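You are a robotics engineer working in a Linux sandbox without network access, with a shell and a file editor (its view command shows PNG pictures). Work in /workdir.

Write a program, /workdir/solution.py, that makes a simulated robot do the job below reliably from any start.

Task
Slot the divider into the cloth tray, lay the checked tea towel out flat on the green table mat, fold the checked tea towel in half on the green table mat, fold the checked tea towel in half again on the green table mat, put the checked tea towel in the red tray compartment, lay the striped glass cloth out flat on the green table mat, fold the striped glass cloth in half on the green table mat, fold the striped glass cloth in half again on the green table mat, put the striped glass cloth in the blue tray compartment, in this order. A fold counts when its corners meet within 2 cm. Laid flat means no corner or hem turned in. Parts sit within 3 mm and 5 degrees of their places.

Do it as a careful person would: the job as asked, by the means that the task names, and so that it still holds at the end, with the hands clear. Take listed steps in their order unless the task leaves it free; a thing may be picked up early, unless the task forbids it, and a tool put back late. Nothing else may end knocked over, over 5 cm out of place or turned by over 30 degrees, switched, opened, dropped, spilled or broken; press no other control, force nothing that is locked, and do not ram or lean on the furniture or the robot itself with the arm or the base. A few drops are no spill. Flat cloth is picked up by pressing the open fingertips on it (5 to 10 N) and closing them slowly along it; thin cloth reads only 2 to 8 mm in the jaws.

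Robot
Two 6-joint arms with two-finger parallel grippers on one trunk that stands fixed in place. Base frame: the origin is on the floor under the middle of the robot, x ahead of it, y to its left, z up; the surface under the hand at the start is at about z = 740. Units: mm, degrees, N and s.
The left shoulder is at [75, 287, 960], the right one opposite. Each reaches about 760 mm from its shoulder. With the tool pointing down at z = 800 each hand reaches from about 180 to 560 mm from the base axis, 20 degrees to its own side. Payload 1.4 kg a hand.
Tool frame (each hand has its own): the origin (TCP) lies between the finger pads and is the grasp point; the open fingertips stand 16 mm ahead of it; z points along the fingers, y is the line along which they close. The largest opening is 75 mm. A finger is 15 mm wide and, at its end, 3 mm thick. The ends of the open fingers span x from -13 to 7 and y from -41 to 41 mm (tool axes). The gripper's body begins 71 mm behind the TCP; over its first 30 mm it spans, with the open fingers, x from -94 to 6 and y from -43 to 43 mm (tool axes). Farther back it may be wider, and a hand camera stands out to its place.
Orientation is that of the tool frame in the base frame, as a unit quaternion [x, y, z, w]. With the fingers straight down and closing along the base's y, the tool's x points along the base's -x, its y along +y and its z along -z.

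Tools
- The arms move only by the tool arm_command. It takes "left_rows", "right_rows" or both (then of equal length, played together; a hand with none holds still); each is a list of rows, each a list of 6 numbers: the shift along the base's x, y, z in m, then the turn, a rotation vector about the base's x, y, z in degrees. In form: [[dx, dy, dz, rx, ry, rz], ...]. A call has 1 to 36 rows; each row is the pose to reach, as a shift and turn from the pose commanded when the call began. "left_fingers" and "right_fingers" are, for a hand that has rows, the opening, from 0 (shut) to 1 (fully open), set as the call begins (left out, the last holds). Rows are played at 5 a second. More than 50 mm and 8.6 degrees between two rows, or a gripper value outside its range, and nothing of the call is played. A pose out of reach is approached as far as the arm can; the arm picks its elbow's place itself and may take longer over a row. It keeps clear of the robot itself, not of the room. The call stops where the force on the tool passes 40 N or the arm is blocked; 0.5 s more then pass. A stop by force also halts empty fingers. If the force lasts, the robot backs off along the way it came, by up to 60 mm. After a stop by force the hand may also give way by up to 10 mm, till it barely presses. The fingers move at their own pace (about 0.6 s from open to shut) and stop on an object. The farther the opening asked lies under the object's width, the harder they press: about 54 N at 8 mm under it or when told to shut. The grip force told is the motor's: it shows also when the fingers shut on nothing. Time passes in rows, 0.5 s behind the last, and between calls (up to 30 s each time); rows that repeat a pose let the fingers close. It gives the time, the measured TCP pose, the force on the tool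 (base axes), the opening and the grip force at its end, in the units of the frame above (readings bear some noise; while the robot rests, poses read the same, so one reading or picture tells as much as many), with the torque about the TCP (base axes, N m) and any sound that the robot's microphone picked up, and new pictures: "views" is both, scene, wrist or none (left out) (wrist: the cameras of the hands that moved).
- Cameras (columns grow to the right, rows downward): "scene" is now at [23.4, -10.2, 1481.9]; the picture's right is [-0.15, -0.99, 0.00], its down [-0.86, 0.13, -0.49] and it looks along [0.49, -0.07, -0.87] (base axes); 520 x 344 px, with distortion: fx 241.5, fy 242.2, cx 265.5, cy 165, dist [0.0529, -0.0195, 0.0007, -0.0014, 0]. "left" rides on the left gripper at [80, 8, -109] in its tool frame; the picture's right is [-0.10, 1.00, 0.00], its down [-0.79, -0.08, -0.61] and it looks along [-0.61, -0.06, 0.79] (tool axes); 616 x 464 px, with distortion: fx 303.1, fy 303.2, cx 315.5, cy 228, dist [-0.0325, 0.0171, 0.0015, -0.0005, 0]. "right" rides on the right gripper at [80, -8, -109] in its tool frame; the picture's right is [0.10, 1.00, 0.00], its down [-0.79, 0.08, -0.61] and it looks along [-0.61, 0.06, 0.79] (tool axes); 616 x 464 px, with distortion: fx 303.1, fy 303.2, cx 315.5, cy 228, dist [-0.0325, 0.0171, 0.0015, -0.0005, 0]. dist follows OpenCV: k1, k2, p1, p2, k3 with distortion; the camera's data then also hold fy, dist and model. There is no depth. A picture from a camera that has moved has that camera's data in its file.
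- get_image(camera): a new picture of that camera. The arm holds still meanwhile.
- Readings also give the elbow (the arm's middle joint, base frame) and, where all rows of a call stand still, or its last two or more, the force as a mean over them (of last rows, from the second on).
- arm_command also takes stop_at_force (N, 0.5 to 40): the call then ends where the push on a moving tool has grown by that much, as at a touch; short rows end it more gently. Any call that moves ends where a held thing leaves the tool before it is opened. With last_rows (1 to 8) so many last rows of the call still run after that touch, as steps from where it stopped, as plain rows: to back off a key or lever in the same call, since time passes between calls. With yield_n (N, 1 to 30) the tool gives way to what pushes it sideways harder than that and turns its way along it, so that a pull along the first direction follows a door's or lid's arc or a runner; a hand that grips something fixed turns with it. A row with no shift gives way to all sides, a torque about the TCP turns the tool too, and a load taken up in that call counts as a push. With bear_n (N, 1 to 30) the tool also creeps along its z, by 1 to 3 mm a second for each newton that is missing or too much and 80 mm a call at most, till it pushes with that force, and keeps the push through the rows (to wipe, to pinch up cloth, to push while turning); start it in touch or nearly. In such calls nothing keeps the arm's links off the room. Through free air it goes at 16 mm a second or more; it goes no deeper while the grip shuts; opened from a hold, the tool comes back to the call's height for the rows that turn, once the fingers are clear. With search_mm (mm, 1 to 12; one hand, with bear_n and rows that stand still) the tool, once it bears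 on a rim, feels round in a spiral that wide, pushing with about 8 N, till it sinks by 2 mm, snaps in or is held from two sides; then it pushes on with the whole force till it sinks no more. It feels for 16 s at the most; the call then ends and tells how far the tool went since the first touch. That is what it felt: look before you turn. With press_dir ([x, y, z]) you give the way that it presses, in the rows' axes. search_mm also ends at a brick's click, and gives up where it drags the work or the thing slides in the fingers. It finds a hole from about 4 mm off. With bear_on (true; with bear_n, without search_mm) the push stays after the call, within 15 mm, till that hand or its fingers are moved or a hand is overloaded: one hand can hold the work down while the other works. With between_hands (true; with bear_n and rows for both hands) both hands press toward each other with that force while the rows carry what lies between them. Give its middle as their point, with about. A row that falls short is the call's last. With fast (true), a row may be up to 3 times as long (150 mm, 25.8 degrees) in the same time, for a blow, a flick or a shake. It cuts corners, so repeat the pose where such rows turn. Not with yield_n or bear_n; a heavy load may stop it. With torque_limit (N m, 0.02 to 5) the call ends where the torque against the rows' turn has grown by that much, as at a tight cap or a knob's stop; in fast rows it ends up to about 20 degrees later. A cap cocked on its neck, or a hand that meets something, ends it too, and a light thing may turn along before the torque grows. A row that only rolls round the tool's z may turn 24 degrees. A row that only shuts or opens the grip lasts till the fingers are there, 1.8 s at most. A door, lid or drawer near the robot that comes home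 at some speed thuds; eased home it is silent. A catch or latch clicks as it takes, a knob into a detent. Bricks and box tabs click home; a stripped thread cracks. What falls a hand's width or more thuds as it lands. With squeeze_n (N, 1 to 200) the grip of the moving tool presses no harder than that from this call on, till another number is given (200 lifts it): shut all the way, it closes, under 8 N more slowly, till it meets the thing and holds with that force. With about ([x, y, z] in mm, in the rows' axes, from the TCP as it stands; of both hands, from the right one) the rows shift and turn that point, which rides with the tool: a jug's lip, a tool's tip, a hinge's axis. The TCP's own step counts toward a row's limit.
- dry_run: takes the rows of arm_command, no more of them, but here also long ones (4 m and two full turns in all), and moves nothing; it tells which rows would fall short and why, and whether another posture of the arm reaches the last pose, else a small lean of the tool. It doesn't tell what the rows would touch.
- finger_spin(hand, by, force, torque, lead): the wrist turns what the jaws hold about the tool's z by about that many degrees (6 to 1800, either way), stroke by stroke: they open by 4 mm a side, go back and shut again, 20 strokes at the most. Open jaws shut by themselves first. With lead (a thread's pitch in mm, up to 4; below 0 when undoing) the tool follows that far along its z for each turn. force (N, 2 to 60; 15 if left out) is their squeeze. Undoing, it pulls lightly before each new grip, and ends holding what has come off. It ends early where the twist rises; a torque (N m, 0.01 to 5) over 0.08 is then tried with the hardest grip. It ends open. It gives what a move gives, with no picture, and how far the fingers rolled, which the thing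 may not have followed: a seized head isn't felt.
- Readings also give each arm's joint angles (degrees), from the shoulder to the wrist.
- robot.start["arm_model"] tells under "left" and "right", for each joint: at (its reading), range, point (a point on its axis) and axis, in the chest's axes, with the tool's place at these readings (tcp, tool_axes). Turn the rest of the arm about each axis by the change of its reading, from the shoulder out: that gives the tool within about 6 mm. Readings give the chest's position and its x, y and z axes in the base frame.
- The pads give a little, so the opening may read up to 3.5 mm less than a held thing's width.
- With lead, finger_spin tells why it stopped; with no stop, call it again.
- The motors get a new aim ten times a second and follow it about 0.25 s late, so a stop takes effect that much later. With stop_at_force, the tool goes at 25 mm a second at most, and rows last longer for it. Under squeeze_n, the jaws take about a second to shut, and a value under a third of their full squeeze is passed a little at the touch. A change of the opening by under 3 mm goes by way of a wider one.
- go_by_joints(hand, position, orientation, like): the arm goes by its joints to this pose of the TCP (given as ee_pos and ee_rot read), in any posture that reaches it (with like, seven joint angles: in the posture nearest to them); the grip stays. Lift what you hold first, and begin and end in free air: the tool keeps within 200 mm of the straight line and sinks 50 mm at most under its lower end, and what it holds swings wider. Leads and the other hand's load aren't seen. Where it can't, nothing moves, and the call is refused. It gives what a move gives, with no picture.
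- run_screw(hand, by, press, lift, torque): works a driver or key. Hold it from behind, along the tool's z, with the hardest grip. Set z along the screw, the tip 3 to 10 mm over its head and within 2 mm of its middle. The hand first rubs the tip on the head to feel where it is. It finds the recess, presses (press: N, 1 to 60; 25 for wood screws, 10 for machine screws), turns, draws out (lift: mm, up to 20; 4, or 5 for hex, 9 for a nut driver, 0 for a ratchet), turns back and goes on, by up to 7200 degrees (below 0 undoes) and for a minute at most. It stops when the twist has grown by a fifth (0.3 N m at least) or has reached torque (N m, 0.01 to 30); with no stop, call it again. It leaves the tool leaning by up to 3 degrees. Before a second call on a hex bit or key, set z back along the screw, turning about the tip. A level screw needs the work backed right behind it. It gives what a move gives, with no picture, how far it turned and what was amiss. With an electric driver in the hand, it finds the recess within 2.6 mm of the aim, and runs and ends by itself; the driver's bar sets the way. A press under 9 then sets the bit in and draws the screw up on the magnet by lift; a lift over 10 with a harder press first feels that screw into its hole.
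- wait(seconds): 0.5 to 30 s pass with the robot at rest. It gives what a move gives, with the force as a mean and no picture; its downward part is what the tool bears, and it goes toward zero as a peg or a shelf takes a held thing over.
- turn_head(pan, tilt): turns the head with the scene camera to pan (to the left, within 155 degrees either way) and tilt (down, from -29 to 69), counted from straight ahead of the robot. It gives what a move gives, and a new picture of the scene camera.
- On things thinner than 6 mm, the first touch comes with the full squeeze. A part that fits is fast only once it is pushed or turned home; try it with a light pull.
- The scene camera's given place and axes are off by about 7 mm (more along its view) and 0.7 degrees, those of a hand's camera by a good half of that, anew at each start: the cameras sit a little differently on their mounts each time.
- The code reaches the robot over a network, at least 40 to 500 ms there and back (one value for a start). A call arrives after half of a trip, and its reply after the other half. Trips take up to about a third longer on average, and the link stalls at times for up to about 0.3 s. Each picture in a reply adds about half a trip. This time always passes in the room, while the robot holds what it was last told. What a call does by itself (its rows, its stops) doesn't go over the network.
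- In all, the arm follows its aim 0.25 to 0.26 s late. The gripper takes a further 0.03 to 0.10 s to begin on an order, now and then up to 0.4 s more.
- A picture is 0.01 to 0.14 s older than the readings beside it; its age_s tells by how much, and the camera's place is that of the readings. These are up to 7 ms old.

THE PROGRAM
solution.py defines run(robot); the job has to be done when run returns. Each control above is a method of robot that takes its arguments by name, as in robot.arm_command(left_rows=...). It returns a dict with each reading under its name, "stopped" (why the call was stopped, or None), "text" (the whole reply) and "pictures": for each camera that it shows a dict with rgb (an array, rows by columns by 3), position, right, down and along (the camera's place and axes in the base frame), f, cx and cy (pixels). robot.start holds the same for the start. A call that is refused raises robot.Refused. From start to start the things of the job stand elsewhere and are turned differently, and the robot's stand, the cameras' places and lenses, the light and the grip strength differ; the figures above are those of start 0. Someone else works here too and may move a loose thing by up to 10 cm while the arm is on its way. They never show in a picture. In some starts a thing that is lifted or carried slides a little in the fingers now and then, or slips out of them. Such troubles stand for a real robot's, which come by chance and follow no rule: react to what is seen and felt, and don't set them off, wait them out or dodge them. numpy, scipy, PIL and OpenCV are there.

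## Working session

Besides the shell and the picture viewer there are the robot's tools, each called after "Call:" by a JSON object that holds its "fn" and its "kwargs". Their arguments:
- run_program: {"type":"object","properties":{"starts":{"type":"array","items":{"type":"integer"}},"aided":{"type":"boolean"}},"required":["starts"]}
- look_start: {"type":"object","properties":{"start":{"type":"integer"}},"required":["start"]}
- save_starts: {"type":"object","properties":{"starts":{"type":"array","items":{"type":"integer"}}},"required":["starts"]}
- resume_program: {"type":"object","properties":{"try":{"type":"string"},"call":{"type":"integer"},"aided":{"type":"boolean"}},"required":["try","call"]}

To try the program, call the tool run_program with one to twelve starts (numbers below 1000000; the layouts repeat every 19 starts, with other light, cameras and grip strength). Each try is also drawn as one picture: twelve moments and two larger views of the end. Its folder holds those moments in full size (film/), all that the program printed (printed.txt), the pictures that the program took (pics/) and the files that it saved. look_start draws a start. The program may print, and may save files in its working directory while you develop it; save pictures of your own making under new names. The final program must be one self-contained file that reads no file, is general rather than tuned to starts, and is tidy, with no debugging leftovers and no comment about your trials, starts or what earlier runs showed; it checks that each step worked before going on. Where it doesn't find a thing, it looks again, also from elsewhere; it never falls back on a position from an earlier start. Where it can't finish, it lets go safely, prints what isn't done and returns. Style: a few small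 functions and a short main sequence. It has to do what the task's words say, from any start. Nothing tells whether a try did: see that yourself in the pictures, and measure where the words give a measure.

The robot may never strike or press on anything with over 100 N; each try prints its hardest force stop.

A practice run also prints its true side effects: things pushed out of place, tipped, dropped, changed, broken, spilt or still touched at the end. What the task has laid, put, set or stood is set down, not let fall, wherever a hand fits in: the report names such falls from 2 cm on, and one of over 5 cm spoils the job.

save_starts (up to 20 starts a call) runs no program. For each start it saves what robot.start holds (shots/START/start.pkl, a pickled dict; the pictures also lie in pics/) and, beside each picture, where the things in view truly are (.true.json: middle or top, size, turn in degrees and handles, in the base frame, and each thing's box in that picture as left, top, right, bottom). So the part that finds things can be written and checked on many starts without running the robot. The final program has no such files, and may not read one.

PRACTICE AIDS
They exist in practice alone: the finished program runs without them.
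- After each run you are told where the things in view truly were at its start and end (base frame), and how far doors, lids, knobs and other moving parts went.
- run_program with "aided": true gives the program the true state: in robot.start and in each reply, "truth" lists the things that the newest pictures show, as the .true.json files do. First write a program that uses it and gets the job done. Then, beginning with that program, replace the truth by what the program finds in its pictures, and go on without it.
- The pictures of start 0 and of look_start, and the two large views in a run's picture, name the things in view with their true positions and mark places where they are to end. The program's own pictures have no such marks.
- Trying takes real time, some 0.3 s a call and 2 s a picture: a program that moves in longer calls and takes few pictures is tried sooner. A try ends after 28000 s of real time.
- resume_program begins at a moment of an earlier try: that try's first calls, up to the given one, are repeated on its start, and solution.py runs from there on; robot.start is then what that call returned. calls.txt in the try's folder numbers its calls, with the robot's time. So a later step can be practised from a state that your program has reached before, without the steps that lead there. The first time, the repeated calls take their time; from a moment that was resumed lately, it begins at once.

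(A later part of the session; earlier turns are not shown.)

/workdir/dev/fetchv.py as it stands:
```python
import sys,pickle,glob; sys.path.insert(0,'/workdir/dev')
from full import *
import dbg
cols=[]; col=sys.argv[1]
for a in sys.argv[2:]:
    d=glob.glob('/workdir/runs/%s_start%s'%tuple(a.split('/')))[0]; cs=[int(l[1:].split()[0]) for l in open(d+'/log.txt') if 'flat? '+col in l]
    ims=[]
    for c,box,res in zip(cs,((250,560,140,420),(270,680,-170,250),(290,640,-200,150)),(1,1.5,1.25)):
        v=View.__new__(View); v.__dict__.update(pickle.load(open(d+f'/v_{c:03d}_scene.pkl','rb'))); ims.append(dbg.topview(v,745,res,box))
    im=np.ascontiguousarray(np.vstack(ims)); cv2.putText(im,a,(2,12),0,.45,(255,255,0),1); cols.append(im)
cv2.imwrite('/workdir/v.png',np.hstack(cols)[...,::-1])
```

```bash
cd /workdir; cat dev/exp.py; cat dev/sum.sh; cat dev/sheet.py; ls runs | tail -5; diff dev/p4_fold.py dev_bak9/p4_fold.py
```

```text
import dbg
SIZES={'red':(300,400),'blue':(280,280)}
def cu_pose(arm,xy,d,lo=-20):
    for lean in range(lo,60,4):
        ax=facing(arm.bearing(xy),lean); cam=ax@arm.mount[1]
        place=at(xy,MAT_Z)-cam@unit([0,-0.26,1])*d-ax@arm.mount[0]
        if arm.reaches(place,ax): break
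    return place,ax
def over(rig,xy,name,arm=None,r=135,d=340,res=1.):
    arm=arm or rig.right
    rig.play({arm:[raised(arm.aim,40),cu_pose(arm,xy,d)]},hold=2,fingers={arm:75},speed=240)
    rx,ry=np.broadcast_to(r,2)
    DBG.top(rig.look(arm),name,res=res,z=745,box=(int(xy[0])-rx,int(xy[0])+rx,int(xy[1])-ry,int(xy[1])+ry))
def begin(robot):
    rig=Rig(DBG.wrap(robot)); DBG.watch=''
    rig.park(wide=True); find_mat(rig)
    for a in rig.arms: calibrate(rig,a); rig.park(wide=True)
    DBG.mark(rig,'cal'); return rig
def guarded(f):
    def g(robot):
        try: f(robot)
        except Exception:
            import traceback; DBG.say('CRASH',traceback.format_exc()[-900:])
    return g
def crop(rig,name,box=(170,50,380,230)):
    v=rig.look(); DBG.img(name,cv2.resize(v.rgb[box[1]:box[3],box[0]:box[2]],None,fx=1.6,fy=1.6,interpolation=cv2.INTER_CUBIC))
def report(name,shape,size):
    c,short=shape.fit(size); out=(np.abs((shape.border-c.mean(0))@np.array([towards(yaw_of(c)),towards(yaw_of(c)+90)]).T)-np.divide(size,2)).max(0)
    DBG.say('FOLD',name,f'area {shape.area/np.prod(size):.2f}',short.max(1),'out',out,sides_of(shape.corners),c.mean(0),yaw_of(c)); return c
def both(rig,name):
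    DBG.img(name,np.hstack([rig.look(a).rgb[0:400,130:500] for a in rig.arms]))
def corner_cu(rig,xy,name,L=None):
    L=L or rig.left; rig.play({L:[raised(L.aim,40),cu_pose(L,xy,200,-22)]},hold=2,fingers={L:75},speed=240)
    DBG.top(rig.look(L),name,res=.5,z=744,box=(int(xy[0])-45,int(xy[0])+35,int(xy[1])-40,int(xy[1])+40))
def all3(rig,name):
    ims=[rig.look(a).rgb for a in rig.arms]; v=rig.look(); h=cv2.resize(v.rgb[30:250,130:380],None,fx=464/220,fy=464/220,interpolation=cv2.INTER_CUBIC)
    DBG.img(name,np.hstack(ims+[h[:464]]))
def folded(rig,colour,shape,size):
    n='half' if size[1]>240 else 'quarter'
    q=report(n,shape,size)
    if n=='half':
        over(rig,q.mean(0),'half',rig.left,(125,175),420,1.2); corner_cu(rig,q[1],'hcl'); rig.park(); corner_cu(rig,q[0],'hcr',rig.right)
    else: over(rig,q.mean(0),'quarter'); rig.park(); corner_cu(rig,q[1],'corner')
    rig.park(); DBG.mark(rig,n+colour)
def turned(rig,colour,shape,size):
    n='turned' if size[1]>240 else 'hturned'; report(n,shape,size); DBG.top(rig.look(),n,res=1.6,box=(280,740,-230,200)); DBG.mark(rig,n+colour)
def corner(plan,mask,guess,c):
    im=plan.rgb.copy(); im[mask^ndi.binary_erosion(mask)]=(0,255,255)
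    for p,col in ((guess,(0,0,0)),(c,(255,255,0))):
        if p is not None: cv2.drawMarker(im,tuple(int(v) for v in ((p-plan.origin)/plan.step)[::-1]),col,0,7)
    DBG.img('target',im[::-1,::-1])
DBG.turned=turned; DBG.corner=corner; DBG.spoke=.7; DBG.o=[6,0]
def back(robot):
    import glob,pickle
    def cost(f):
        st=pickle.load(open(f,'rb'))
        return abs(st['t']*.984-robot.start['t'])/3+sum(np.abs(a['reading'][0]-robot.start[a['side']+'_ee_pos']).sum() for a in st['arms'])
    f=min(glob.glob('/workdir/runs/04[7-9]*/m_*.pkl')+glob.glob('/workdir/runs/0[5-9]*/m_*.pkl')+glob.glob('/workdir/runs/1*/m_*.pkl'),key=cost)
    run,name=f.split('/')[-2],f.split('/')[-1][2:-4]
    rig=DBG.resume(robot,globals(),run,name); DBG.say('FROM',run,name,cost(f)); print(run,name); DBG.watch=''; return rig,name
def fresh(rig,robot):
    for a in rig.arms: a.read(robot.start); a.told,a.aim,a.push,a.adrift=a.reading,a.pose,0.,True
DBG.folded=folded; DBG.over=over; DBG.both=both; DBG.all3=all3; DBG.watch=''; DBG.crop=crop
DBG.sc=[]; DBG.pics=(1,3)
def scooped(rig,spots):
    k=len(DBG.sc); DBG.sc.append(np.vstack([rig.look(x).rgb[70:270,205:425] for x in spots]) if k in DBG.pics else None)
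    out=[]
    for x in spots:
        p,ax=x.pose; t=p+ax@TIP-ax[:,1]*np.sign(ax[2,1])*x.width/2; out.append(np.r_[t[:2]-spots[x],t[2]-741,x.width])
    DBG.say('SP',*out)
    if k==6: DBG.img('scoop',np.hstack([i for i in DBG.sc if i is not None])); DBG.sc=[]
def landed(rig):
    DBG.say('LAND',*[f'{x.pose[0]-x.aim[0]} {x.width}' for x in rig.arms])
    DBG.img('landed',np.hstack([rig.look(x).rgb[70:270,205:425] for x in rig.arms]))
DBG.scooped=scooped; DBG.landed=landed

def spreaded(rig,colour,shape,size):
    report('spread',shape,size); DBG.top(rig.look(),'spread',res=1.6,box=(280,740,-230,200))
def put(rig,place,yaw,colour):
    over(rig,place,'put'); xy=place+62*towards(yaw)+(92 if colour=='red' else 65)*towards(yaw+90); R=rig.right
    rig.play({R:[raised(R.aim,10),cu_pose(R,xy,240,-22)]},hold=2,speed=240)
    DBG.top(rig.look(R),'pcorner',res=.5,z=750,box=(int(xy[0])-45,int(xy[0])+35,int(xy[1])-40,int(xy[1])+40))
DBG.spreaded=spreaded; DBG.put=put
#!/bin/bash
for d in /workdir/runs/$1_*; do echo "== ${d##*t} flat $(grep -c 'flat? red' $d/log.txt)/$(grep -c 'flat? blue' $d/log.txt) spread $(grep -c 'FOLD spread' $d/log.txt) juts $(grep -c JUTS $d/log.txt) $(tail -1 $d/log.txt | cut -d']' -f1)"
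grep -hE "FOLD half|SCOOP|JUT |FOLD quarter|CORNER|SECOND|BEHIND" $d/log.txt | sed -E 's/^\[[0-9]+ [0-9]+s\] //; s/  */ /g; s/\[ /[/g; s/ \]/]/g; s/JUT ([0-9-]+).*/J\1/; s/FOLD (\w+) area \S+ \[[^]]*\] out \[[^]]*\] (\[[^]]*\]) \[[^]]*\]/\1 \2/; s/CORNER (None|\[[^]]*\]).*/C\1/; s/SECOND /S/; s/BEHIND /B/; /SCOOP|^B/!s/\.[0-9]*//g; s/SCOOP //' | tr '\n' ' ' | sed -E 's/(quarter [^J]*)J/\1\nJ/g' | cut -c1-420; echo; grep -hE "MISHAP|CRASH|TROUBLE|Error" $d/log.txt | cut -c1-130 | head -6; done
import cv2,glob,numpy as np,re,sys
# sheet.py RUN  name[:scale[:crop]] ... : one column per start, rows = (name x cloth)
run=sys.argv[1]; cols=[]
ds=sorted(glob.glob(f'/workdir/runs/{run}_*'))
def tag(d):
    m=re.search(r'TAG (\S+)',open(d+'/log.txt').read()); return m[1] if m else ''
ds.sort(key=tag)
for d in ds:
    col=[]
    for spec in sys.argv[2:]:
        name,k,sc,*crop=spec.split(':'); fs=sorted(glob.glob(d+f'/x_*_{name}.png')); k=int(k)
        if not -len(fs)<=k<len(fs): col.append(None); continue
        a=cv2.imread(fs[k])
        if crop: x0,y0,x1,y1=map(int,crop[0].split(',')); a=a[y0:y1,x0:x1]
        col.append(cv2.resize(a,None,fx=float(sc),fy=float(sc),interpolation=cv2.INTER_AREA if float(sc)<1 else cv2.INTER_CUBIC))
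    if any(c is not None for c in col): cols.append((d,col))
H=[max([c[i].shape[0] for _,c in cols if c[i] is not None]+[1]) for i in range(len(cols[0][1]))]; W=max(i.shape[1] for _,c in cols for i in c if i is not None)
out=[]
for d,c in cols:
    im=np.vstack([np.zeros((h,W,3),np.uint8) if i is None else np.pad(i,((0,h-i.shape[0]),(0,W-i.shape[1]),(0,0))) for i,h in zip(c,H)])
    cv2.putText(im,d.split('start')[-1]+' '+tag(d),(2,12),0,.45,(0,255,255),1); out.append(im)
per=max(1,2000//W); per=-(-len(out)//-(-len(out)//per))
while len(out)%per: out.append(out[0]*0)
cv2.imwrite('/workdir/v.png',np.vstack([np.hstack(out[i:i+per]) for i in range(0,len(out),per)]))
087_start260
087_start261
087_start262
087_start263
087_start265
3,4c3
< # How far the left and the right corner of a turned hem spring on when let go, by the size of the cloth.
< RUN_ON = {(400, 300): (16, 11), (300, 200): (11, 9), (280, 280): (-4, 1), (280, 140): (5, 4)}
---
> RUN_ON = {(400, 300): 4, (300, 200): 11, (280, 280): 1, (280, 140): 5}   # how far a hem that is let go springs on, by cloth size
71c70
< def fetch(rig, corners, goal, depth, lift):
---
> def fetch(rig, corners, goal, lift):
74c73,74
<     start, end = inset(corners, k, depth), inset(goal, k, depth - (2 if lift else 6))
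---
>     lift = lift or not within(rig.mat, corners[k], 3)    # a corner would catch on the mat's edge
>     start, end = inset(corners, k, 24 if lift else 16), inset(goal, k, 10)
80,84c80
<     if lift:
<         pinch(rig, {arm: (start, axes)})
<         rig.move({arm: [tip(start, 20, axes)] + [tip(xy, 25, axes) for xy in way] + [tip(way[-1], 4, axes)]}, speed=150, hold=1)
<         rig.grip({arm: 40})
<     else:
---
>     if not lift:
87a84,88
>         return
>     pinch(rig, {arm: (start, axes)})
>     back = way[-1] - 20 * unit(way[-1] - start)         # trailing back keeps the corner from tucking under
>     rig.move({arm: [tip(xy, 40, axes) for xy in [start] + way] + [tip(way[-1], 22, axes), tip(back, 4, axes)]}, speed=150, hold=1)
>     rig.grip({arm: 40})
110,112c111,112
<         too_far = np.linalg.norm(way - arm.points[0, :2], axis=1).max() - 630
<         too_near = ((rig.edge[0] - way) @ towards(rig.edge[1])).max() + 15
<         ways[arm] = way + (1.1 * max(too_far, 0) - max(too_near, 0)) * unit(goal[3] - goal[0])
---
>         beyond = np.linalg.norm(way - arm.points[0, :2], axis=1).max() - 635
>         ways[arm] = way + 1.1 * max(beyond, 0) * unit(goal[3] - goal[0])
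120,121d119
<     width = min(np.linalg.norm(goal[0] - goal[1]), np.linalg.norm(np.subtract(*corners[pair])) + 25)
<     middle = goal[pair].mean(0) - (max(20, depth - 300) if pair == FAR else 20) * way
126c124
<         ends[arm] = middle + (width / 2 - 51) * arm.sign * left_of(ahead)
---
>         ends[arm] = goal[k] - 51 * arm.sign * left_of(ahead) - 20 * way
152d149
<     axes = turn([0, 0, np.clip(end[1] - start[1], -3, 3)]) @ axes
163c160
<         for share in np.linspace(0, 1.06, 7):
---
>         for share in np.linspace(0, 1.03, 7):
213,216c210,214
< def corner_seen(view, mat, guess, way, height):
<     """The point of the cloth on the mat, near the guess, that lies farthest along the way; or None."""
<     plan = Plan(view, MAT_Z + height, 0.8, (guess[0] - 45, guess[0] + 55, guess[1] - 60, guess[1] + 60))
<     mask = blobs(ndi.binary_opening(~is_green(plan.rgb) & plan.seen & within(mat, plan.places, 10), iterations=2), 150)
---
> def corner_seen(view, guess, ahead, outward):
>     """The cloth's corner on the mat that lies within 5 cm of the guess, or None."""
>     plan = Plan(view, step=0.7, box=(guess[0] - 50, guess[0] + 50, guess[1] - 45, guess[1] + 45))
>     mask = blobs(ndi.binary_opening(~is_green(plan.rgb) & plan.seen, iterations=2), 400)
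>     mask &= (plan.places - guess) @ outward > -25
218c216
<     corner = places[(places @ way).argmax()] if len(places) else None
---
>     corner = places[(places @ (ahead + 1.5 * outward)).argmax()] if len(places) else None
220,228c218
<     return corner if corner is not None and np.abs(corner - guess).max() < 52 else None
< 
< 
< def left_behind(rig, colour, spot):
<     """Whether a layer of the cloth still lies by that spot of the table's edge."""
<     plan = Plan(rig.look(), step=1.0, box=(spot[0] - 25, spot[0] + 8, spot[1] - 45, spot[1] + 20))
<     DBG.say("BEHIND", dyed(plan.rgb, colour).mean())  #DBG
<     DBG.top(rig.look(), "behind", res=1, box=(int(spot[0]) - 40, int(spot[0]) + 90, int(spot[1]) - 110, int(spot[1]) + 50))  #DBG
<     return dyed(plan.rgb, colour).mean() > 0.12
---
>     return corner if corner is not None and (np.abs(corner - guess) < [45, 40]).all() else None
231c221
< def fold(rig, colour, corners, size, deeper):
---
> def fold(rig, corners, size):
236c226
<     for arm, corner, depth, run_on in zip(rig.arms, corners[NEAR], (23 + (2 + deeper) * doubled, 20), RUN_ON[size]):
---
>     for arm, corner, depth in zip(rig.arms, corners[NEAR], (23, 19)):
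239c229
<         grips[arm] = (jut + run_on) * along + (arm.sign * depth - 5 * doubled) * left_of(along)
---
>         grips[arm] = (jut + RUN_ON[size]) * along + (arm.sign * depth - 5 * doubled) * left_of(along)
253,255c243,245
<     caught = holding(starts) and not (doubled and (rig.left.width < 1.8 or left_behind(rig, colour, starts[rig.left])))
<     rise = (0.12, 0, top + 0.7 * drag, 80, 42) if drag else (0.25, 0, 0.8 * top, 80, 42)
<     if not (caught and carry(rise, (0.5, 0, top, 110, 42), speed=90, hold=2)):
---
>     caught = holding(starts) and (rig.left.width > 1.8 or not doubled)
>     if not (caught and carry((0.12, 0, top + 0.7 * drag, 80, 42) if drag else (0.25, 0, 0.8 * top, 80, 42), (0.5, 0, top, 110, 42),
>                                       (0.74, 0, 0.6 * top, 150, 40), (0.78, 0, 50, 165, 36), speed=90, hold=2)):
260,261c250
<         guess = targets[arm] - 18 * along
<         corner = corner_seen(rig.look(arm), rig.mat, guess, along + 1.2 * arm.sign * left_of(along), 6 if doubled else 2)
---
>         corner = corner_seen(rig.look(arm), targets[arm], along, arm.sign * left_of(along))
263,267c252
<         targets[arm] = guess if corner is None else corner
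<     carry((0.76, 0, 0.6 * top, 150, 40), (0.82, 0, 50, 165, 36), speed=90, hold=1)
<     for arm in starts:  #DBG
<         corner = corner_seen(rig.look(arm), rig.mat, targets[arm] + 15 * along, along + 1.2 * arm.sign * left_of(along), 6 if doubled else 2)  #DBG
<         DBG.say("SECOND", None if corner is None else corner - targets[arm])  #DBG
---
>         targets[arm] = targets[arm] if corner is None else corner
```

```bash
cd /workdir; cp -r dev dev_bak10; python3 dev/fetchv.py blue 087/258 087/254 087/261 086/240 087/253 087/255 078/179; dev/sum.sh 087; dev/sum.sh 086
```

```text
== 249 flat 13/3 spread 5 juts 11 
J22 J26 J22 J26 J22 J27 [1.8, 0.1] J22 J27 [1.8, 2.2] C[-15 -34] C[-11 35] S[2 10] S[-1 -47] half [291 192 308 193] -1 J26 J24 [2.4, 2.4] B0.0 C[-16 -4] C[-29 11] S[0 6] S[6 3] quarter [192 146 201 145] -0 
J26 J25 [1.8, 1.5] C[-8 -8] C[-14 1] S[4 0] S[1 0] half [289 132 294 144] -1 

[134 267s] MISHAP fold_at_edge out of reach
[146 290s] MISHAP fold_at_edge out of reach
[166 328s] MISHAP fold_at_edge a corner has slipped
[395 799s] MISHAP draw_in the fingers catch only some of the layers
[479 962s] CRASH le "<string>", line 21, in g
    if s._d.t>getattr(s._d,'cap',1e9): raise TimeoutError('cap')
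== 252 flat 42/0 spread 0 juts 5 
J22 J26 [1.8, 2.1] C[-18 -37] C[-25 48] S[2 10] SNone half [288 201 308 191] -1 J24 J28 [2.5, 2.2] B0.0 C[-8 -11] C[-7 12] S[2 5] S[-2 -14] quarter [181 168 205 157] -3 

[220 337s] MISHAP hang out of reach
[233 361s] MISHAP hang out of reach
[249 389s] MISHAP turn_round out of reach
[262 415s] MISHAP hang stopped in row 16 (left hand): the arm was blocked (arm near the other arm); the commanded pose is now the 
[268 425s] MISHAP smooth out of reach
[310 513s] MISHAP hang a spot on the cloth is out of reach
== 253 flat 4/3 spread 1 juts 11 [399 647s
J23 J26 [1.6, 1.6] C[-28 -31] C[-24 48] S[-1 30] S[1 -40] half [296 190 303 200] 0 J22 J26 [2.6, 2.5] B0.0 C[-25 1] C[-7 14] S[-0 3] S[3 -6] quarter [209 149 210 144] 4 
J27 J26 [1.5, 2.0] C[-4 -5] C[-11 2] S[1 -0] S[2 1] half [279 142 280 140] -0 J25 J31 [2.8, 3.0] B0.0 C[-35 3] C[-28 4] S[0 0] S[7 3] quarter [156 132 132 136] -1 

== 254 flat 4/11 spread 0 juts 16 [522 938s
J22 J22 [1.9, 2.3] C[-23 -42] C[-21 49] S[1 30] S[0 -52] half [299 183 302 187] 1 J28 J27 [3.3, 1.7] B0.0 C[-19 -10] C[-43 9] S[-2 14] S[4 0] quarter [186 156 209 154] -4 
J25 J21 [1.8, 2.1] C[-3 -12] C[-18 -1] S[1 1] S[2 -0] half [293 134 287 138] -1 J24 J30 [2.7, 0.0] J29 J30 [2.0, 2.9] B0.0 C[-25 -14] C[-31 12] S[-6 11] S[0 -11] quarter [146 134 147 120] -6 

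[74 110s] MISHAP insert_divider the divider does not go down
[433 788s] MISHAP fold_at_edge a corner has slipped
== 255 flat 4/3 spread 1 juts 12 [433 645s
J22 J23 [2.0, 1.6] C[-23 -33] C[-15 37] S[-1 27] S[2 -34] half [303 195 300 206] 2 J21 J26 [1.9, 2.1] B0.0 C[-27 -10] C[-11 14] S[2 -1] S[-5 -14] quarter [192 163 204 148] -1 
J27 J24 [1.8, 1.7] C[1 -10] C[-13 0] S[2 3] S[-1 -1] half [279 138 278 140] -1 J25 J31 [2.8, 3.1] B0.0 C[-31 1] C[-11 6] S[-0 -0] S[-0 -2] quarter [147 143 136 134] -2 

[67 76s] MISHAP insert_divider stopped in row 2 (right hand): the held thing left the tool; the commanded pose is now the measured
[84 94s] MISHAP insert_divider stopped in row 1 (right hand): the held thing left the tool; the commanded pose is now the measured
== 256 flat 4/9 spread 1 juts 39 
J22 J24 [2.0, 2.5] C[-35 -48] C[-23 43] S[0 32] S[2 -52] half [299 192 303 193] 1 J21 J30 [2.1, 2.4] B0.0 C[-11 -7] C[1 16] S[2 2] S[1 -10] quarter [190 164 204 158] -1 
J25 J22 [2.1, 2.1] C[-11 -13] C[-19 -6] S[2 -0] S[2 0] half [276 136 278 142] 0 J23 J30 [1.8, 3.2] B0.12 J27 J33 [2.8, 3.1] B0.23 

[332 517s] MISHAP turn_round out of reach
[391 605s] MISHAP fold_at_edge a corner has slipped
[452 697s] MISHAP fold_at_edge a corner has slipped
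[511 792s] MISHAP fold_at_edge the hem will not lie along the table's edge
[570 883s] MISHAP fold_at_edge the hem will not lie along the table's edge
[576 893s] MISHAP hang stopped in row 21 (left hand): the arm was blocked (arm near the other arm); the commanded pose is now the 
== 258 flat 5/21 spread 0 juts 7 
J22 J23 [2.2, 2.5] C[-38 -47] C[-16 33] SNone S[0 -16] half [300 175 300 207] 3 J22 J31 [2.0, 2.4] B0.0 C[-26 -7] C[3 16] S[1 6] S[-7 -15] quarter [197 152 203 156] 2 

[442 962s] CRASH                         ~~~~~~~~~~^^^^^^^^^^^^^^^^^^^^
    if s._d.t>getattr(s._d,'cap',1e9): raise TimeoutError('cap')
TimeoutError: cap
== 260 flat 5/3 spread 1 juts 11 [418 650s
J22 J24 [2.0, 2.4] C[-27 -42] CNone S[0 14] S[-13 -17] half [300 186 302 195] 0 J22 J28 [2.6, 2.4] B0.0 C[-15 -11] C[-3 17] SNone S[7 -8] quarter [211 151 198 153] 0 
J24 J24 [1.8, 1.6] C[3 -15] C[-8 3] S[6 12] S[0 -1] half [274 137 282 155] -4 J22 J30 [2.6, 2.4] B0.0 C[-23 -6] C[-5 14] S[-1 7] S[-4 -13] quarter [145 132 141 130] -1 

[70 86s] MISHAP insert_divider the divider's end rests on the rim
== 261 flat 8/8 spread 1 juts 10 [463 728s
J23 J21 [2.1, 2.0] C[-16 -35] C[-9 40] S[0 31] S[5 -42] half [297 177 303 198] 2 J23 J26 [1.8, 2.4] B0.0 C[-20 -7] C[-22 4] S[-0 1] S[3 -6] quarter [202 155 190 147] -0 
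J23 J24 [1.6, 2.6] C[-15 -15] C[-20 -3] S[2 -0] S[1 -0] half [277 130 272 140] -1 J23 J24 [3.0, 2.2] B0.0 C[-24 6] C[-19 18] S[2 -0] S[4 -1] quarter [131 132 151 143] 1 

== 262 flat 4/3 spread 1 juts 21 [482 914s
J23 J24 [1.9, 2.4] C[-28 -38] C[-29 45] S[-1 37] S[3 -36] half [301 185 302 192] 2 J26 J34 [3.3, 2.9] B0.0 C[-24 -2] C[4 16] S[-0 0] S[6 0] quarter [204 152 198 156] 4 
J26 J25 [1.6, 1.6] C[-8 -11] C[-16 -4] S[2 -1] S[2 1] half [278 131 286 138] -0 J26 J29 [1.9, 3.4] B0.19 J30 J30 [3.8, 2.6] B0.0 C[-23 -4] C[-23 5] S[18 -14] S[6 1] quarter [157 117 156 127] -4 

[394 750s] MISHAP fold_at_edge a corner has slipped
== 263 flat 4/3 spread 1 juts 10 [394 686s
J24 J26 [1.8, 2.6] C[-21 -38] C[-23 37] S[0 10] S[6 -50] half [294 186 308 192] 0 J27 J29 [2.2, 2.5] B0.0 C[-13 -21] C[-8 11] S[1 13] S[3 -0] quarter [193 158 194 157] 3 
J25 J24 [2.0, 1.7] C[-2 -19] C[-8 6] S[5 14] S[3 2] half [281 144 292 151] -1 J23 J28 [2.3, 2.6] B0.0 C[-26 -4] C[1 7] S[0 -0] S[3 -5] quarter [163 139 145 130] 6 

== 265 flat 5/3 spread 0 juts 14 [428 687s
J26 J25 [1.7, 1.9] C[-25 -50] C[-21 38] S[-5 46] S[10 -28] half [301 178 309 194] 4 J22 J29 [2.6, 2.2] B0.0 C[-15 -11] C[-19 16] SNone S[10 -9] quarter [193 163 209 147] -1 
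J26 J24 [1.6, 1.9] C[-4 -9] C[-16 -2] S[0 1] S[2 1] half [275 142 287 124] -2 J31 J27 [2.7, 2.5] B0.0 C[-9 0] C[-4 10] S[0 3] S[5 2] quarter [144 140 144 139] -3 

== 228 flat 9/8 spread 1 juts 11 [512 1086s
J22 J22 [1.6, 3.0] C[-17 -14] C[-22 -7] half [297 190 301 200] -1 J23 J20 [2.9, 2.5] C[-10 -3] C[7 16] quarter [203 148 210 162] 9 
J26 J22 [2.0, 1.5] C[6 -5] C[-9 3] half [275 142 276 140] 0 J27 J26 [1.8, 2.4] J26 J27 [2.6, 3.4] C[-14 1] C[-4 11] quarter [142 144 148 137] -5 

[272 582s] MISHAP draw_in the fingers catch only some of the layers
[434 929s] MISHAP fold_at_edge a corner has slipped
== 229 flat 5/3 spread 1 juts 14 [420 765s
J21 J26 [1.7, 2.1] C[-20 -18] C[-17 -11] half [300 205 299 200] -1 J24 J28 [2.3, 2.6] C[-14 -12] C[4 5] quarter [218 147 205 153] 7 
J25 J26 [1.6, 1.7] C[0 -8] C[-8 2] half [292 146 276 133] -1 J22 J29 [2.5, 2.5] C[-17 -5] C[3 8] quarter [149 133 151 136] 5 

== 230 flat 41/31 spread 2 juts 25 [1034 1949s
J20 J20 [0.0, 1.7] J18 J27 [2.0, 0.0] J20 J26 [2.1, 2.4] CNone CNone half [296 203 306 172] -1 J20 J31 [2.2, 1.5] C[-24 -2] C[-23 2] half [280 190 300 191] -0 J19 J31 [2.5, 2.0] C[-12 -10] C[2 10] quarter [196 140 208 147] 1 
J24 J26 [1.8, 2.4] C[-8 -14] C[-24 -7] half [289 138 274 131] -3 

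[67 91s] MISHAP insert_divider stopped in row 1 (right hand): the held thing left the tool; the commanded pose is now the measured
[146 251s] MISHAP hang stopped in row 2 (right hand): the force on the tool passed its limit at 40 N (the readings are from after 
[163 281s] MISHAP smooth stopped in row 2 (right hand): the force on the tool passed its limit at 40 N (the readings are from afte
[206 367s] MISHAP smooth stopped in row 4 (right hand): the force on the tool passed its limit at 40 N (the readings are from afte
[285 519s] MISHAP fold_at_edge a corner has slipped
[299 540s] MISHAP smooth out of reach
== 231 flat 6/3 spread 1 juts 12 [412 711s
J23 J24 [1.9, 1.6] C[-33 -1] C[-18 3] half [293 200 308 206] 0 J27 J26 [3.7, 2.6] C[-29 2] C[-8 22] quarter [214 156 209 146] 8 
J22 J25 [1.7, 2.1] C[-3 -10] C[-17 -2] half [279 135 282 142] -0 J23 J30 [2.6, 3.0] C[-18 -5] C[7 6] quarter [138 137 143 137] 6 

== 232 flat 4/5 spread 0 juts 9 [403 722s
J23 J24 [1.9, 2.3] C[-16 -19] C[-20 -7] half [307 189 306 202] -0 J20 J24 [2.2, 2.6] C[-17 -3] C[6 21] quarter [209 144 209 147] 10 
J24 J26 [1.7, 2.2] C[-4 -14] C[-26 -5] half [288 136 274 143] -2 J22 J26 [2.6, 2.6] C[-18 6] C[-7 24] quarter [137 138 153 145] 13 

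[70 104s] MISHAP insert_divider the divider's end rests on the rim
== 234 flat 36/0 spread 1 juts 20 [580 1222s
J20 J23 [1.8, 2.6] CNone C[-33 -32] half [288 216 302 211] -3 J19 J30 [1.6, 2.5] 

[247 478s] MISHAP fold_at_edge the hem will not lie along the table's edge
[303 576s] MISHAP fold_at_edge a corner has slipped
[348 659s] MISHAP fold_at_edge the hem will not lie along the table's edge
[381 737s] MISHAP hang a spot on the cloth is out of reach
[387 752s] MISHAP smooth stopped in row 1 (left hand): the arm was blocked (arm near the other arm); the commanded pose is now the
[394 768s] MISHAP smooth out of reach
== 236 flat 11/28 spread 1 juts 5 [550 1045s
J20 J24 [2.4, 2.3] C[-27 4] C[-19 13] half [290 187 309 188] 2 J27 J25 [2.2, 2.4] C[-14 -0] C[-6 3] quarter [198 158 202 142] 1 

[350 626s] MISHAP hang the fingers catch too little cloth
[549 1041s] TROUBLE it would not lie flat
== 238 flat 7/9 spread 0 juts 9 [446 849s
J23 J23 [2.1, 2.1] C[-18 3] C[-13 12] half [303 190 307 204] 2 J23 J23 [2.3, 2.5] C[-29 0] C[-3 18] quarter [210 148 193 144] 7 
J22 J25 [1.8, 1.6] C[3 -9] C[-24 -0] half [281 148 282 147] -4 J27 J25 [1.9, 2.3] C[-22 -1] C[-17 3] quarter [152 135 143 128] 2 

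== 240 flat 4/8 spread 0 juts 12 [431 813s
J24 J24 [1.9, 2.2] C[-26 -5] C[-24 -0] half [301 205 304 197] -1 J22 J28 [2.5, 2.5] C[-21 -5] C[20 15] quarter [221 152 211 159] 13 
J23 J25 [1.6, 1.9] CNone C[-4 5] half [268 146 276 144] -1 J24 J25 [2.3, 2.4] C[-13 -6] C[9 13] quarter [165 130 149 128] 8 

== 242 flat 5/3 spread 1 juts 13 [416 796s
J25 J19 [2.5, 1.7] CNone CNone half [285 224 306 220] 1 J21 J30 [2.2, 2.3] C[-16 -11] C[-4 0] quarter [212 148 206 156] 5 
J27 J22 [1.9, 1.9] CNone C[-13 1] half [274 144 285 138] -0 J25 J23 [2.3, 2.4] C[-13 -3] C[9 11] quarter [152 137 154 137] 11 

[333 648s] MISHAP turn_round out of reach
== 244 flat 10/7 spread 0 juts 10 [460 849s
J20 J22 [2.4, 1.8] C[-19 -3] C[-12 -0] half [291 204 299 200] 0 J25 J24 [2.9, 2.9] C[-26 -0] C[-4 22] quarter [191 167 209 152] 6 
J24 J24 [1.9, 1.9] C[-1 -6] C[-8 1] half [266 134 280 138] 0 J20 J28 [2.3, 2.4] C[-21 4] C[4 13] quarter [154 143 144 138] -1 

== 246 flat 8/28 spread 1 juts 4 [533 968s
J21 J25 [3.5, 1.9] C[-34 -0] C[-16 2] half [269 184 311 209] 3 J25 J25 [3.1, 2.3] C[-22 -14] C[-19 6] quarter [205 147 201 150] 4 

[532 964s] TROUBLE it would not lie flat
```

View /workdir/v.png

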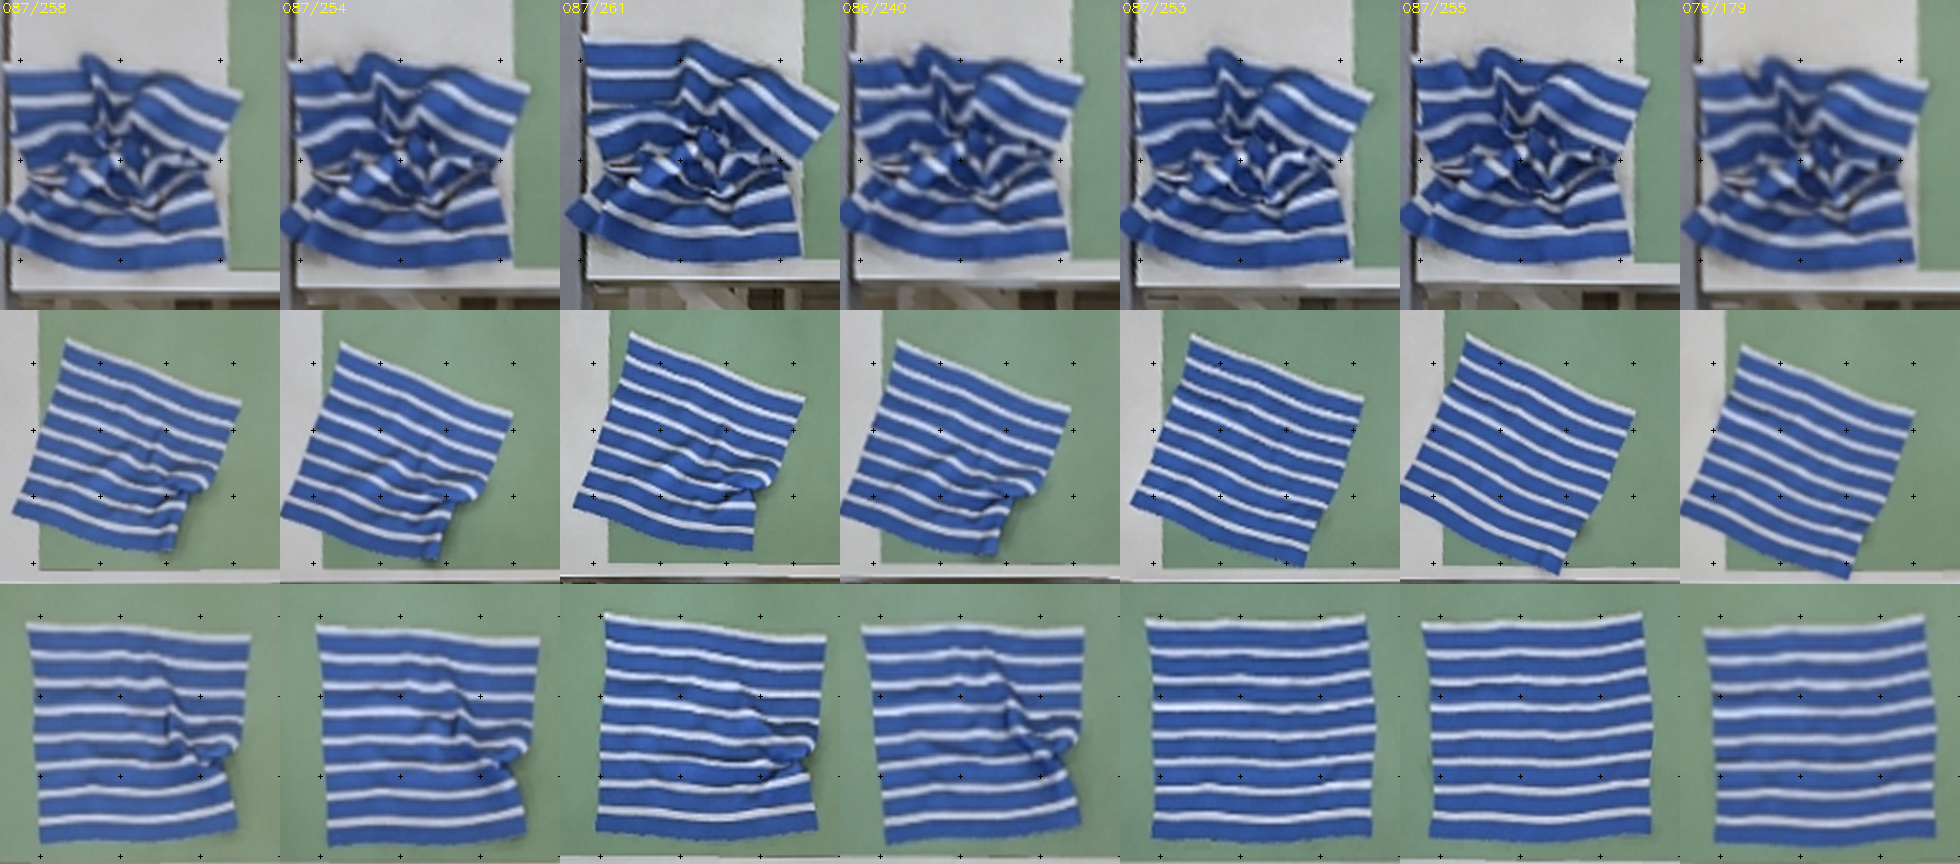

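```bash
cd /workdir; python3 dev/fetchv.py red 087/261 086/228 086/236 086/244 086/246 086/238 087/253; for s in 087_start261 086_start228 086_start236 086_start244 086_start246 086_start238 087_start253 087_start258 087_start254 086_start240 087_start256; do echo $s; grep "flat?" runs/$s/log.txt | sed -E 's/^\[[0-9]+ [0-9]+s\] flat\? //; s/  */ /g' | awk '{c[$1]++; if(c[$1]<=4) print}'; done
```

```text
087_start261
red on 0.00 area 0.31 [201.9 121.5 219.4 219.4] [164.6 152.2 189.8 189.3] [105. 234.9] 7.91 False
red on 1.00 area 0.80 [55.7 38.9 37.1 55.7] [323.5 305.8 353.9 260.3] [ -2. -16.5] -19.51 False
red on 1.00 area 0.97 [ 9.3 14.4 13.7 11.6] [394.8 291.4 391.6 301.9] [1. 3.1] -0.43 True
red on 1.00 area 0.99 [ 7.7 12.5 10.7 10.7] [396. 302.7 395.4 303.4] [-0.3 4. ] -0.8 True
blue on 0.04 area 0.59 [48.4 81.3 90.9 90.9] [268.3 177.4 239.2 156.9] [-96.1 311.1] -5.13 False
blue on 0.94 area 0.95 [ 7.2 8. 27.9 27.9] [288.6 279.7 284.1 248.7] [-1.7 99.2] -19.69 False
blue on 1.00 area 0.95 [13.7 7.4 19.7 19.7] [286.9 277.5 277.4 250.8] [-13.2 3.6] -3.1 True
blue on 1.00 area 0.96 [12.3 5.8 18.3 18.3] [286. 280.3 277.8 244.8] [-16.5 0.3] -4.05 True
086_start228
red on 0.00 area 0.29 [205.6 125.1 223.8 223.8] [176.9 158.7 160.6 189.8] [104.7 232.9] 9.55 False
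red on 0.99 area 0.77 [35.6 70.5 70.5 57.1] [381.9 258.6 326.1 206. ] [-33.8 -23.8] -20.5 False
red on 1.00 area 0.92 [ 6. 65.8 65.8 9.6] [392.4 245.6 367. 309.6] [ 8.9 -18.6] 1.61 False
red on 1.00 area 0.94 [14.9 49.9 49.9 14.9] [383.4 249.4 391.6 302.8] [-27.2 7.2] 6.86 False
blue on 0.00 area 0.53 [107. 83.7 51.1 107. ] [217. 184.6 225.6 176.5] [-32.7 301.8] -7.45 False
blue on 0.99 area 0.89 [34.7 6.2 42.2 42.2] [248.9 286.3 249.2 249. ] [-8.5 63.4] -16.11 False
blue on 1.00 area 0.88 [23.4 28.1 28.1 23.4] [246.3 283.8 259. 257.4] [-13.2 5.1] -3.11 True
blue on 1.00 area 0.86 [27.5 7.4 47.5 47.5] [254.5 278. 246. 246.9] [-23.7 -6.2] -6.96 False
086_start236
red on 0.00 area 0.30 [244.5 119.2 180.7 244.5] [161.2 136.1 205.9 190.6] [191.3 241.3] -2.05 False
red on 1.00 area 0.60 [ 99.6 104.8 104.8 88.8] [304.5 251.2 306.9 212.9] [-14.1 9.4] -4.44 False
red on 1.00 area 0.89 [11. 54.9 54.9 14.7] [392.4 253.3 370.8 302.3] [ 0.6 -8.9] 0.8 True
red on 1.00 area 0.91 [12.2 46.8 47. 12.2] [395.2 256.4 391.7 301.7] [-18.6 -1.2] 5.48 False
blue on 0.00 area 0.51 [107.5 89.5 51.9 107.5] [225.3 178.7 221.3 178. ] [-33.9 302.3] -5.6 False
blue on 1.00 area 0.83 [32. 38.8 37.6 25.5] [241.7 283.8 258.3 243.6] [24.5 78.5] -16.7 False
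blue on 1.00 area 0.84 [45.7 4.6 31.9 46.6] [249.7 281.6 253.7 239.6] [ -2.3 -10.1] -2.12 True
blue on 1.00 area 0.81 [32.5 33.5 34.2 39. ] [250.9 281.3 259.5 244.5] [ 0.7 -3. ] 1.1 True
086_start244
red on 0.00 area 0.30 [244.8 119.1 181.6 244.8] [154.6 140.4 203.3 202.3] [192.4 241.4] -1.62 False
red on 1.00 area 0.64 [ 90.5 100.9 100.9 81.9] [317.9 260.6 303.8 208.8] [-14.1 -3.2] -8.32 False
red on 1.00 area 0.94 [10.2 60.7 60.7 11.5] [392.7 241.2 387.6 300. ] [ 1.5 -10.2] 0.78 True
red on 1.00 area 0.91 [12.8 50.6 50.6 29.1] [378.6 250.6 374.2 297.9] [-21. -19.7] 6.76 False
blue on 0.00 area 0.53 [104.5 90.2 48.1 104.5] [229.2 180.1 223.8 179. ] [-33.5 305.6] -5.48 False
blue on 0.99 area 0.88 [20.3 7.5 44.5 44.5] [263.6 279.2 249.2 247.5] [-14.2 72.4] -16.73 False
blue on 1.00 area 0.90 [19.7 7.9 31.6 38.5] [284. 286.7 244.8 245.4] [-9.3 -9.9] 1.6 True
blue on 1.00 area 0.90 [18.5 6.7 28.6 37.6] [276. 276.5 256.2 249. ] [-11.4 -15.7] 2.32 True
086_start246
red on 0.00 area 0.30 [244.4 118.8 181.5 244.4] [166.4 141.8 209.7 197.3] [192.2 243.4] -1.04 False
red on 1.00 area 0.79 [81.7 34.5 51.5 81.7] [379.6 268.3 344.6 201.3] [-13.2 -49. ] -11.61 False
red on 1.00 area 0.89 [22.9 38.9 38.9 21.5] [377. 268. 359.3 302. ] [-10.8 -15.9] 0.67 True
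red on 1.00 area 0.93 [16. 27.7 27.7 11. ] [385.6 274. 391.7 299.9] [-25.6 -15.9] 3.02 False
blue on 0.00 area 0.52 [107.1 86.3 53.2 107.1] [210.6 181.5 224.7 179.4] [-37. 299.] -7.51 False
blue on 1.00 area 0.88 [31.1 3.8 43.7 43.7] [253.2 284.9 248.7 252.3] [ 5.9 42. ] -11.72 False
blue on 1.00 area 0.87 [22.5 28.6 27.4 16.3] [257.2 284.7 252.3 251.5] [-3.3 15. ] -2.02 True
blue on 1.00 area 0.87 [22.9 30.4 30.4 17.9] [254.7 287.4 251.8 252.6] [-4.7 14.3] -2.47 True
086_start238
red on 0.00 area 0.30 [244. 118.4 180.1 244. ] [159.3 140.2 202.8 195.9] [193.7 241.2] -1.9 False
red on 1.00 area 0.61 [ 94.9 103.2 103.2 84. ] [301.2 257.9 308.9 228.7] [-15.8 9.3] -5.84 False
red on 1.00 area 0.91 [ 8.9 52. 52. 11.6] [404.7 253.1 376. 310.1] [ -1.2 -10.4] 0.3 True
red on 1.00 area 0.93 [10.9 44. 44. 10.9] [386.5 261.3 388.1 301.9] [-21.3 3.4] 5.24 False
blue on 0.00 area 0.52 [107.4 89.2 51. 107.4] [219.8 176.1 221.8 178.4] [-32.4 303.6] -5.36 False
blue on 0.97 area 0.88 [28.5 27.9 34.1 34.1] [242.7 282.9 249.8 245.9] [23.4 88.7] -31.63 False
blue on 1.00 area 0.90 [26.1 22.9 23.3 26.1] [252.4 281. 250. 250.5] [-3.4 3.3] -5.33 True
blue on 1.00 area 0.91 [ 9. 14.8 30.5 30.5] [268.6 283.6 260. 271.3] [-5.2 -6.3] -6.72 False
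087_start253
red on 0.00 area 0.30 [247. 119.7 181.7 247. ] [155. 140.4 204.8 198.9] [193.4 239.9] -2.35 False
red on 1.00 area 0.84 [30.3 40.8 69.4 69.4] [379.4 308. 374.6 198.6] [-21.1 -20. ] -26.86 False
red on 1.00 area 0.99 [ 7. 17.8 17.8 7.9] [403.3 283.6 384.1 304.9] [ 3.7 -13.8] 1.3 False
red on 1.00 area 1.02 [8.7 5.6 5.4 8.7] [391.1 304. 401.4 307.4] [ 2.8 -9.8] -1.04 True
blue on 0.02 area 0.55 [ 70.2 100.8 100.8 76.1] [244.7 177.1 220.4 171.8] [-87.1 322.6] 15.33 False
blue on 0.96 area 1.01 [5.1 7.4 9.9 9.9] [284.9 276.8 283.8 276.3] [ 1.1 88.1] -20.16 False
blue on 1.00 area 1.02 [6.2 3.4 7.6 7.6] [283.6 283.7 285.3 282.5] [-5. 4.] 0.9 True
087_start258
red on 0.00 area 0.30 [246. 119.5 179.4 246. ] [162.5 144.1 202.8 199.3] [193.9 241.6] -2.12 False
red on 1.00 area 0.81 [61. 28.5 46.9 61. ] [330.1 312.7 382.8 221.6] [ -5.1 -26.8] -22.62 False
red on 1.00 area 1.00 [ 6.5 17.1 17.1 7.5] [394.1 283.3 392.5 308.9] [ 0.3 -0.6] 0.57 True
red on 1.00 area 1.04 [3.7 2.3 9.9 9.9] [398. 307.1 386. 304. ] [ 2.3 -3.4] -0.22 True
blue on 0.01 area 0.53 [99.3 90.4 50.7 99.3] [239.7 168. 230.6 174.9] [-31.7 304.6] -4.48 False
blue on 0.97 area 0.95 [ 4.2 11.6 36.3 36.3] [293.1 282.6 251.4 258. ] [ 1.4 88.2] -19.29 False
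blue on 1.00 area 0.94 [14.6 9.3 26.3 30.1] [284.2 288.7 249.4 246.2] [-5.2 0.8] 0.76 True
blue on 1.00 area 0.95 [ 9.3 10. 25.4 25.7] [282.9 287.2 253.6 253.8] [-9.6 2.3] -1.56 True
087_start254
red on 0.00 area 0.30 [243.4 243.4 207.4 104.6] [161.9 142.2 201.3 198.4] [186.8 441.6] 3.95 False
red on 1.00 area 0.77 [70. 39.1 39.8 70. ] [308.5 311.8 381.5 226.6] [ -5.8 -24.8] -21.45 False
red on 1.00 area 0.98 [ 7.9 17.2 17.2 8.1] [394.5 285.3 384.3 302. ] [-4.1 3.3] 0.4 True
red on 1.00 area 1.02 [ 6.6 5.5 10.5 10.5] [396. 310.3 401.5 303.5] [-3.3 -0.2] -0.73 True
blue on 0.02 area 0.54 [95.5 89.3 50.7 95.5] [240.8 171.1 224.7 178.1] [-30.3 305.6] -4.41 False
blue on 0.92 area 0.93 [ 7.7 7.3 39.4 39.4] [289.9 280.3 251.4 255. ] [-10.4 106.9] -21.01 False
blue on 1.00 area 0.92 [14.9 11. 25. 29.4] [290.8 284.5 247.8 255.5] [-10.8 -3.9] 0.3 True
blue on 1.00 area 0.93 [13.7 8.5 25.3 29.2] [282.5 284.9 250.3 259.2] [-14.3 -8.3] 0.37 True
086_start240
red on 0.00 area 0.30 [201.7 124.1 223.2 223.2] [174.8 162.9 159.8 195.7] [108. 232.9] 10.56 False
red on 1.00 area 0.74 [69.6 69.6 54.8 69.2] [311.5 309.8 337. 229.6] [ 0.6 -20.3] -19.8 False
red on 1.00 area 0.99 [ 8.5 12.1 12.1 11.9] [388.7 289.6 382.1 302. ] [-3.8 -9.1] 0.29 True
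red on 1.00 area 1.01 [10.8 5.8 5.8 10.8] [393.1 297.6 401.8 304.3] [ -4.5 -11.2] 0.4 True
blue on 0.01 area 0.53 [97.3 91. 51.1 97.3] [234.7 164.3 230.9 179.3] [-30.3 305. ] -5.14 False
blue on 0.92 area 0.93 [ 6.7 8.2 40.9 40.9] [289.7 282.5 252. 254.3] [-12.8 108.7] -20.31 False
blue on 1.00 area 0.92 [18.2 13.1 23.2 28.9] [289.5 283. 255.5 252.8] [-10.6 6.2] 3.48 True
blue on 1.00 area 0.93 [14.1 11.4 24.1 29.4] [290.8 290.5 258.3 255. ] [-14.6 1.9] 3.24 True
087_start256
red on 0.00 area 0.29 [205.3 123.9 222.6 222.6] [177.7 164.6 158.6 190.8] [100.4 234. ] 9.0 False
red on 0.99 area 0.84 [31.4 44.8 59.2 59.2] [381. 309.2 347.1 212.7] [-19.7 -21.5] -26.54 False
red on 1.00 area 1.00 [ 4.9 17. 17. 7.3] [397.2 285.4 390. 305.9] [ 3.5 -14.1] 2.48 False
red on 1.00 area 1.03 [7.7 2.4 7.6 7.7] [398.4 306. 392. 300. ] [ 2.5 -6.7] -0.69 True
blue on 0.02 area 0.55 [ 58.6 103.2 103.2 79.9] [244.6 171.4 214.6 173.7] [-96.1 321.2] 10.94 False
blue on 0.89 area 1.01 [ 3. 7.2 10.5 10.5] [288.6 276.1 277.8 278.6] [-10.7 114.7] -25.7 False
blue on 1.00 area 1.03 [3.7 6.3 6.3 5.3] [289.2 278.6 286.6 286.3] [-8.9 5.3] 2.53 True
blue on 0.84 area 0.50 [126.5 14.5 148.2 148.2] [142.1 254.1 124.1 265.1] [-85.3 -60.2] 0.27 False
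```

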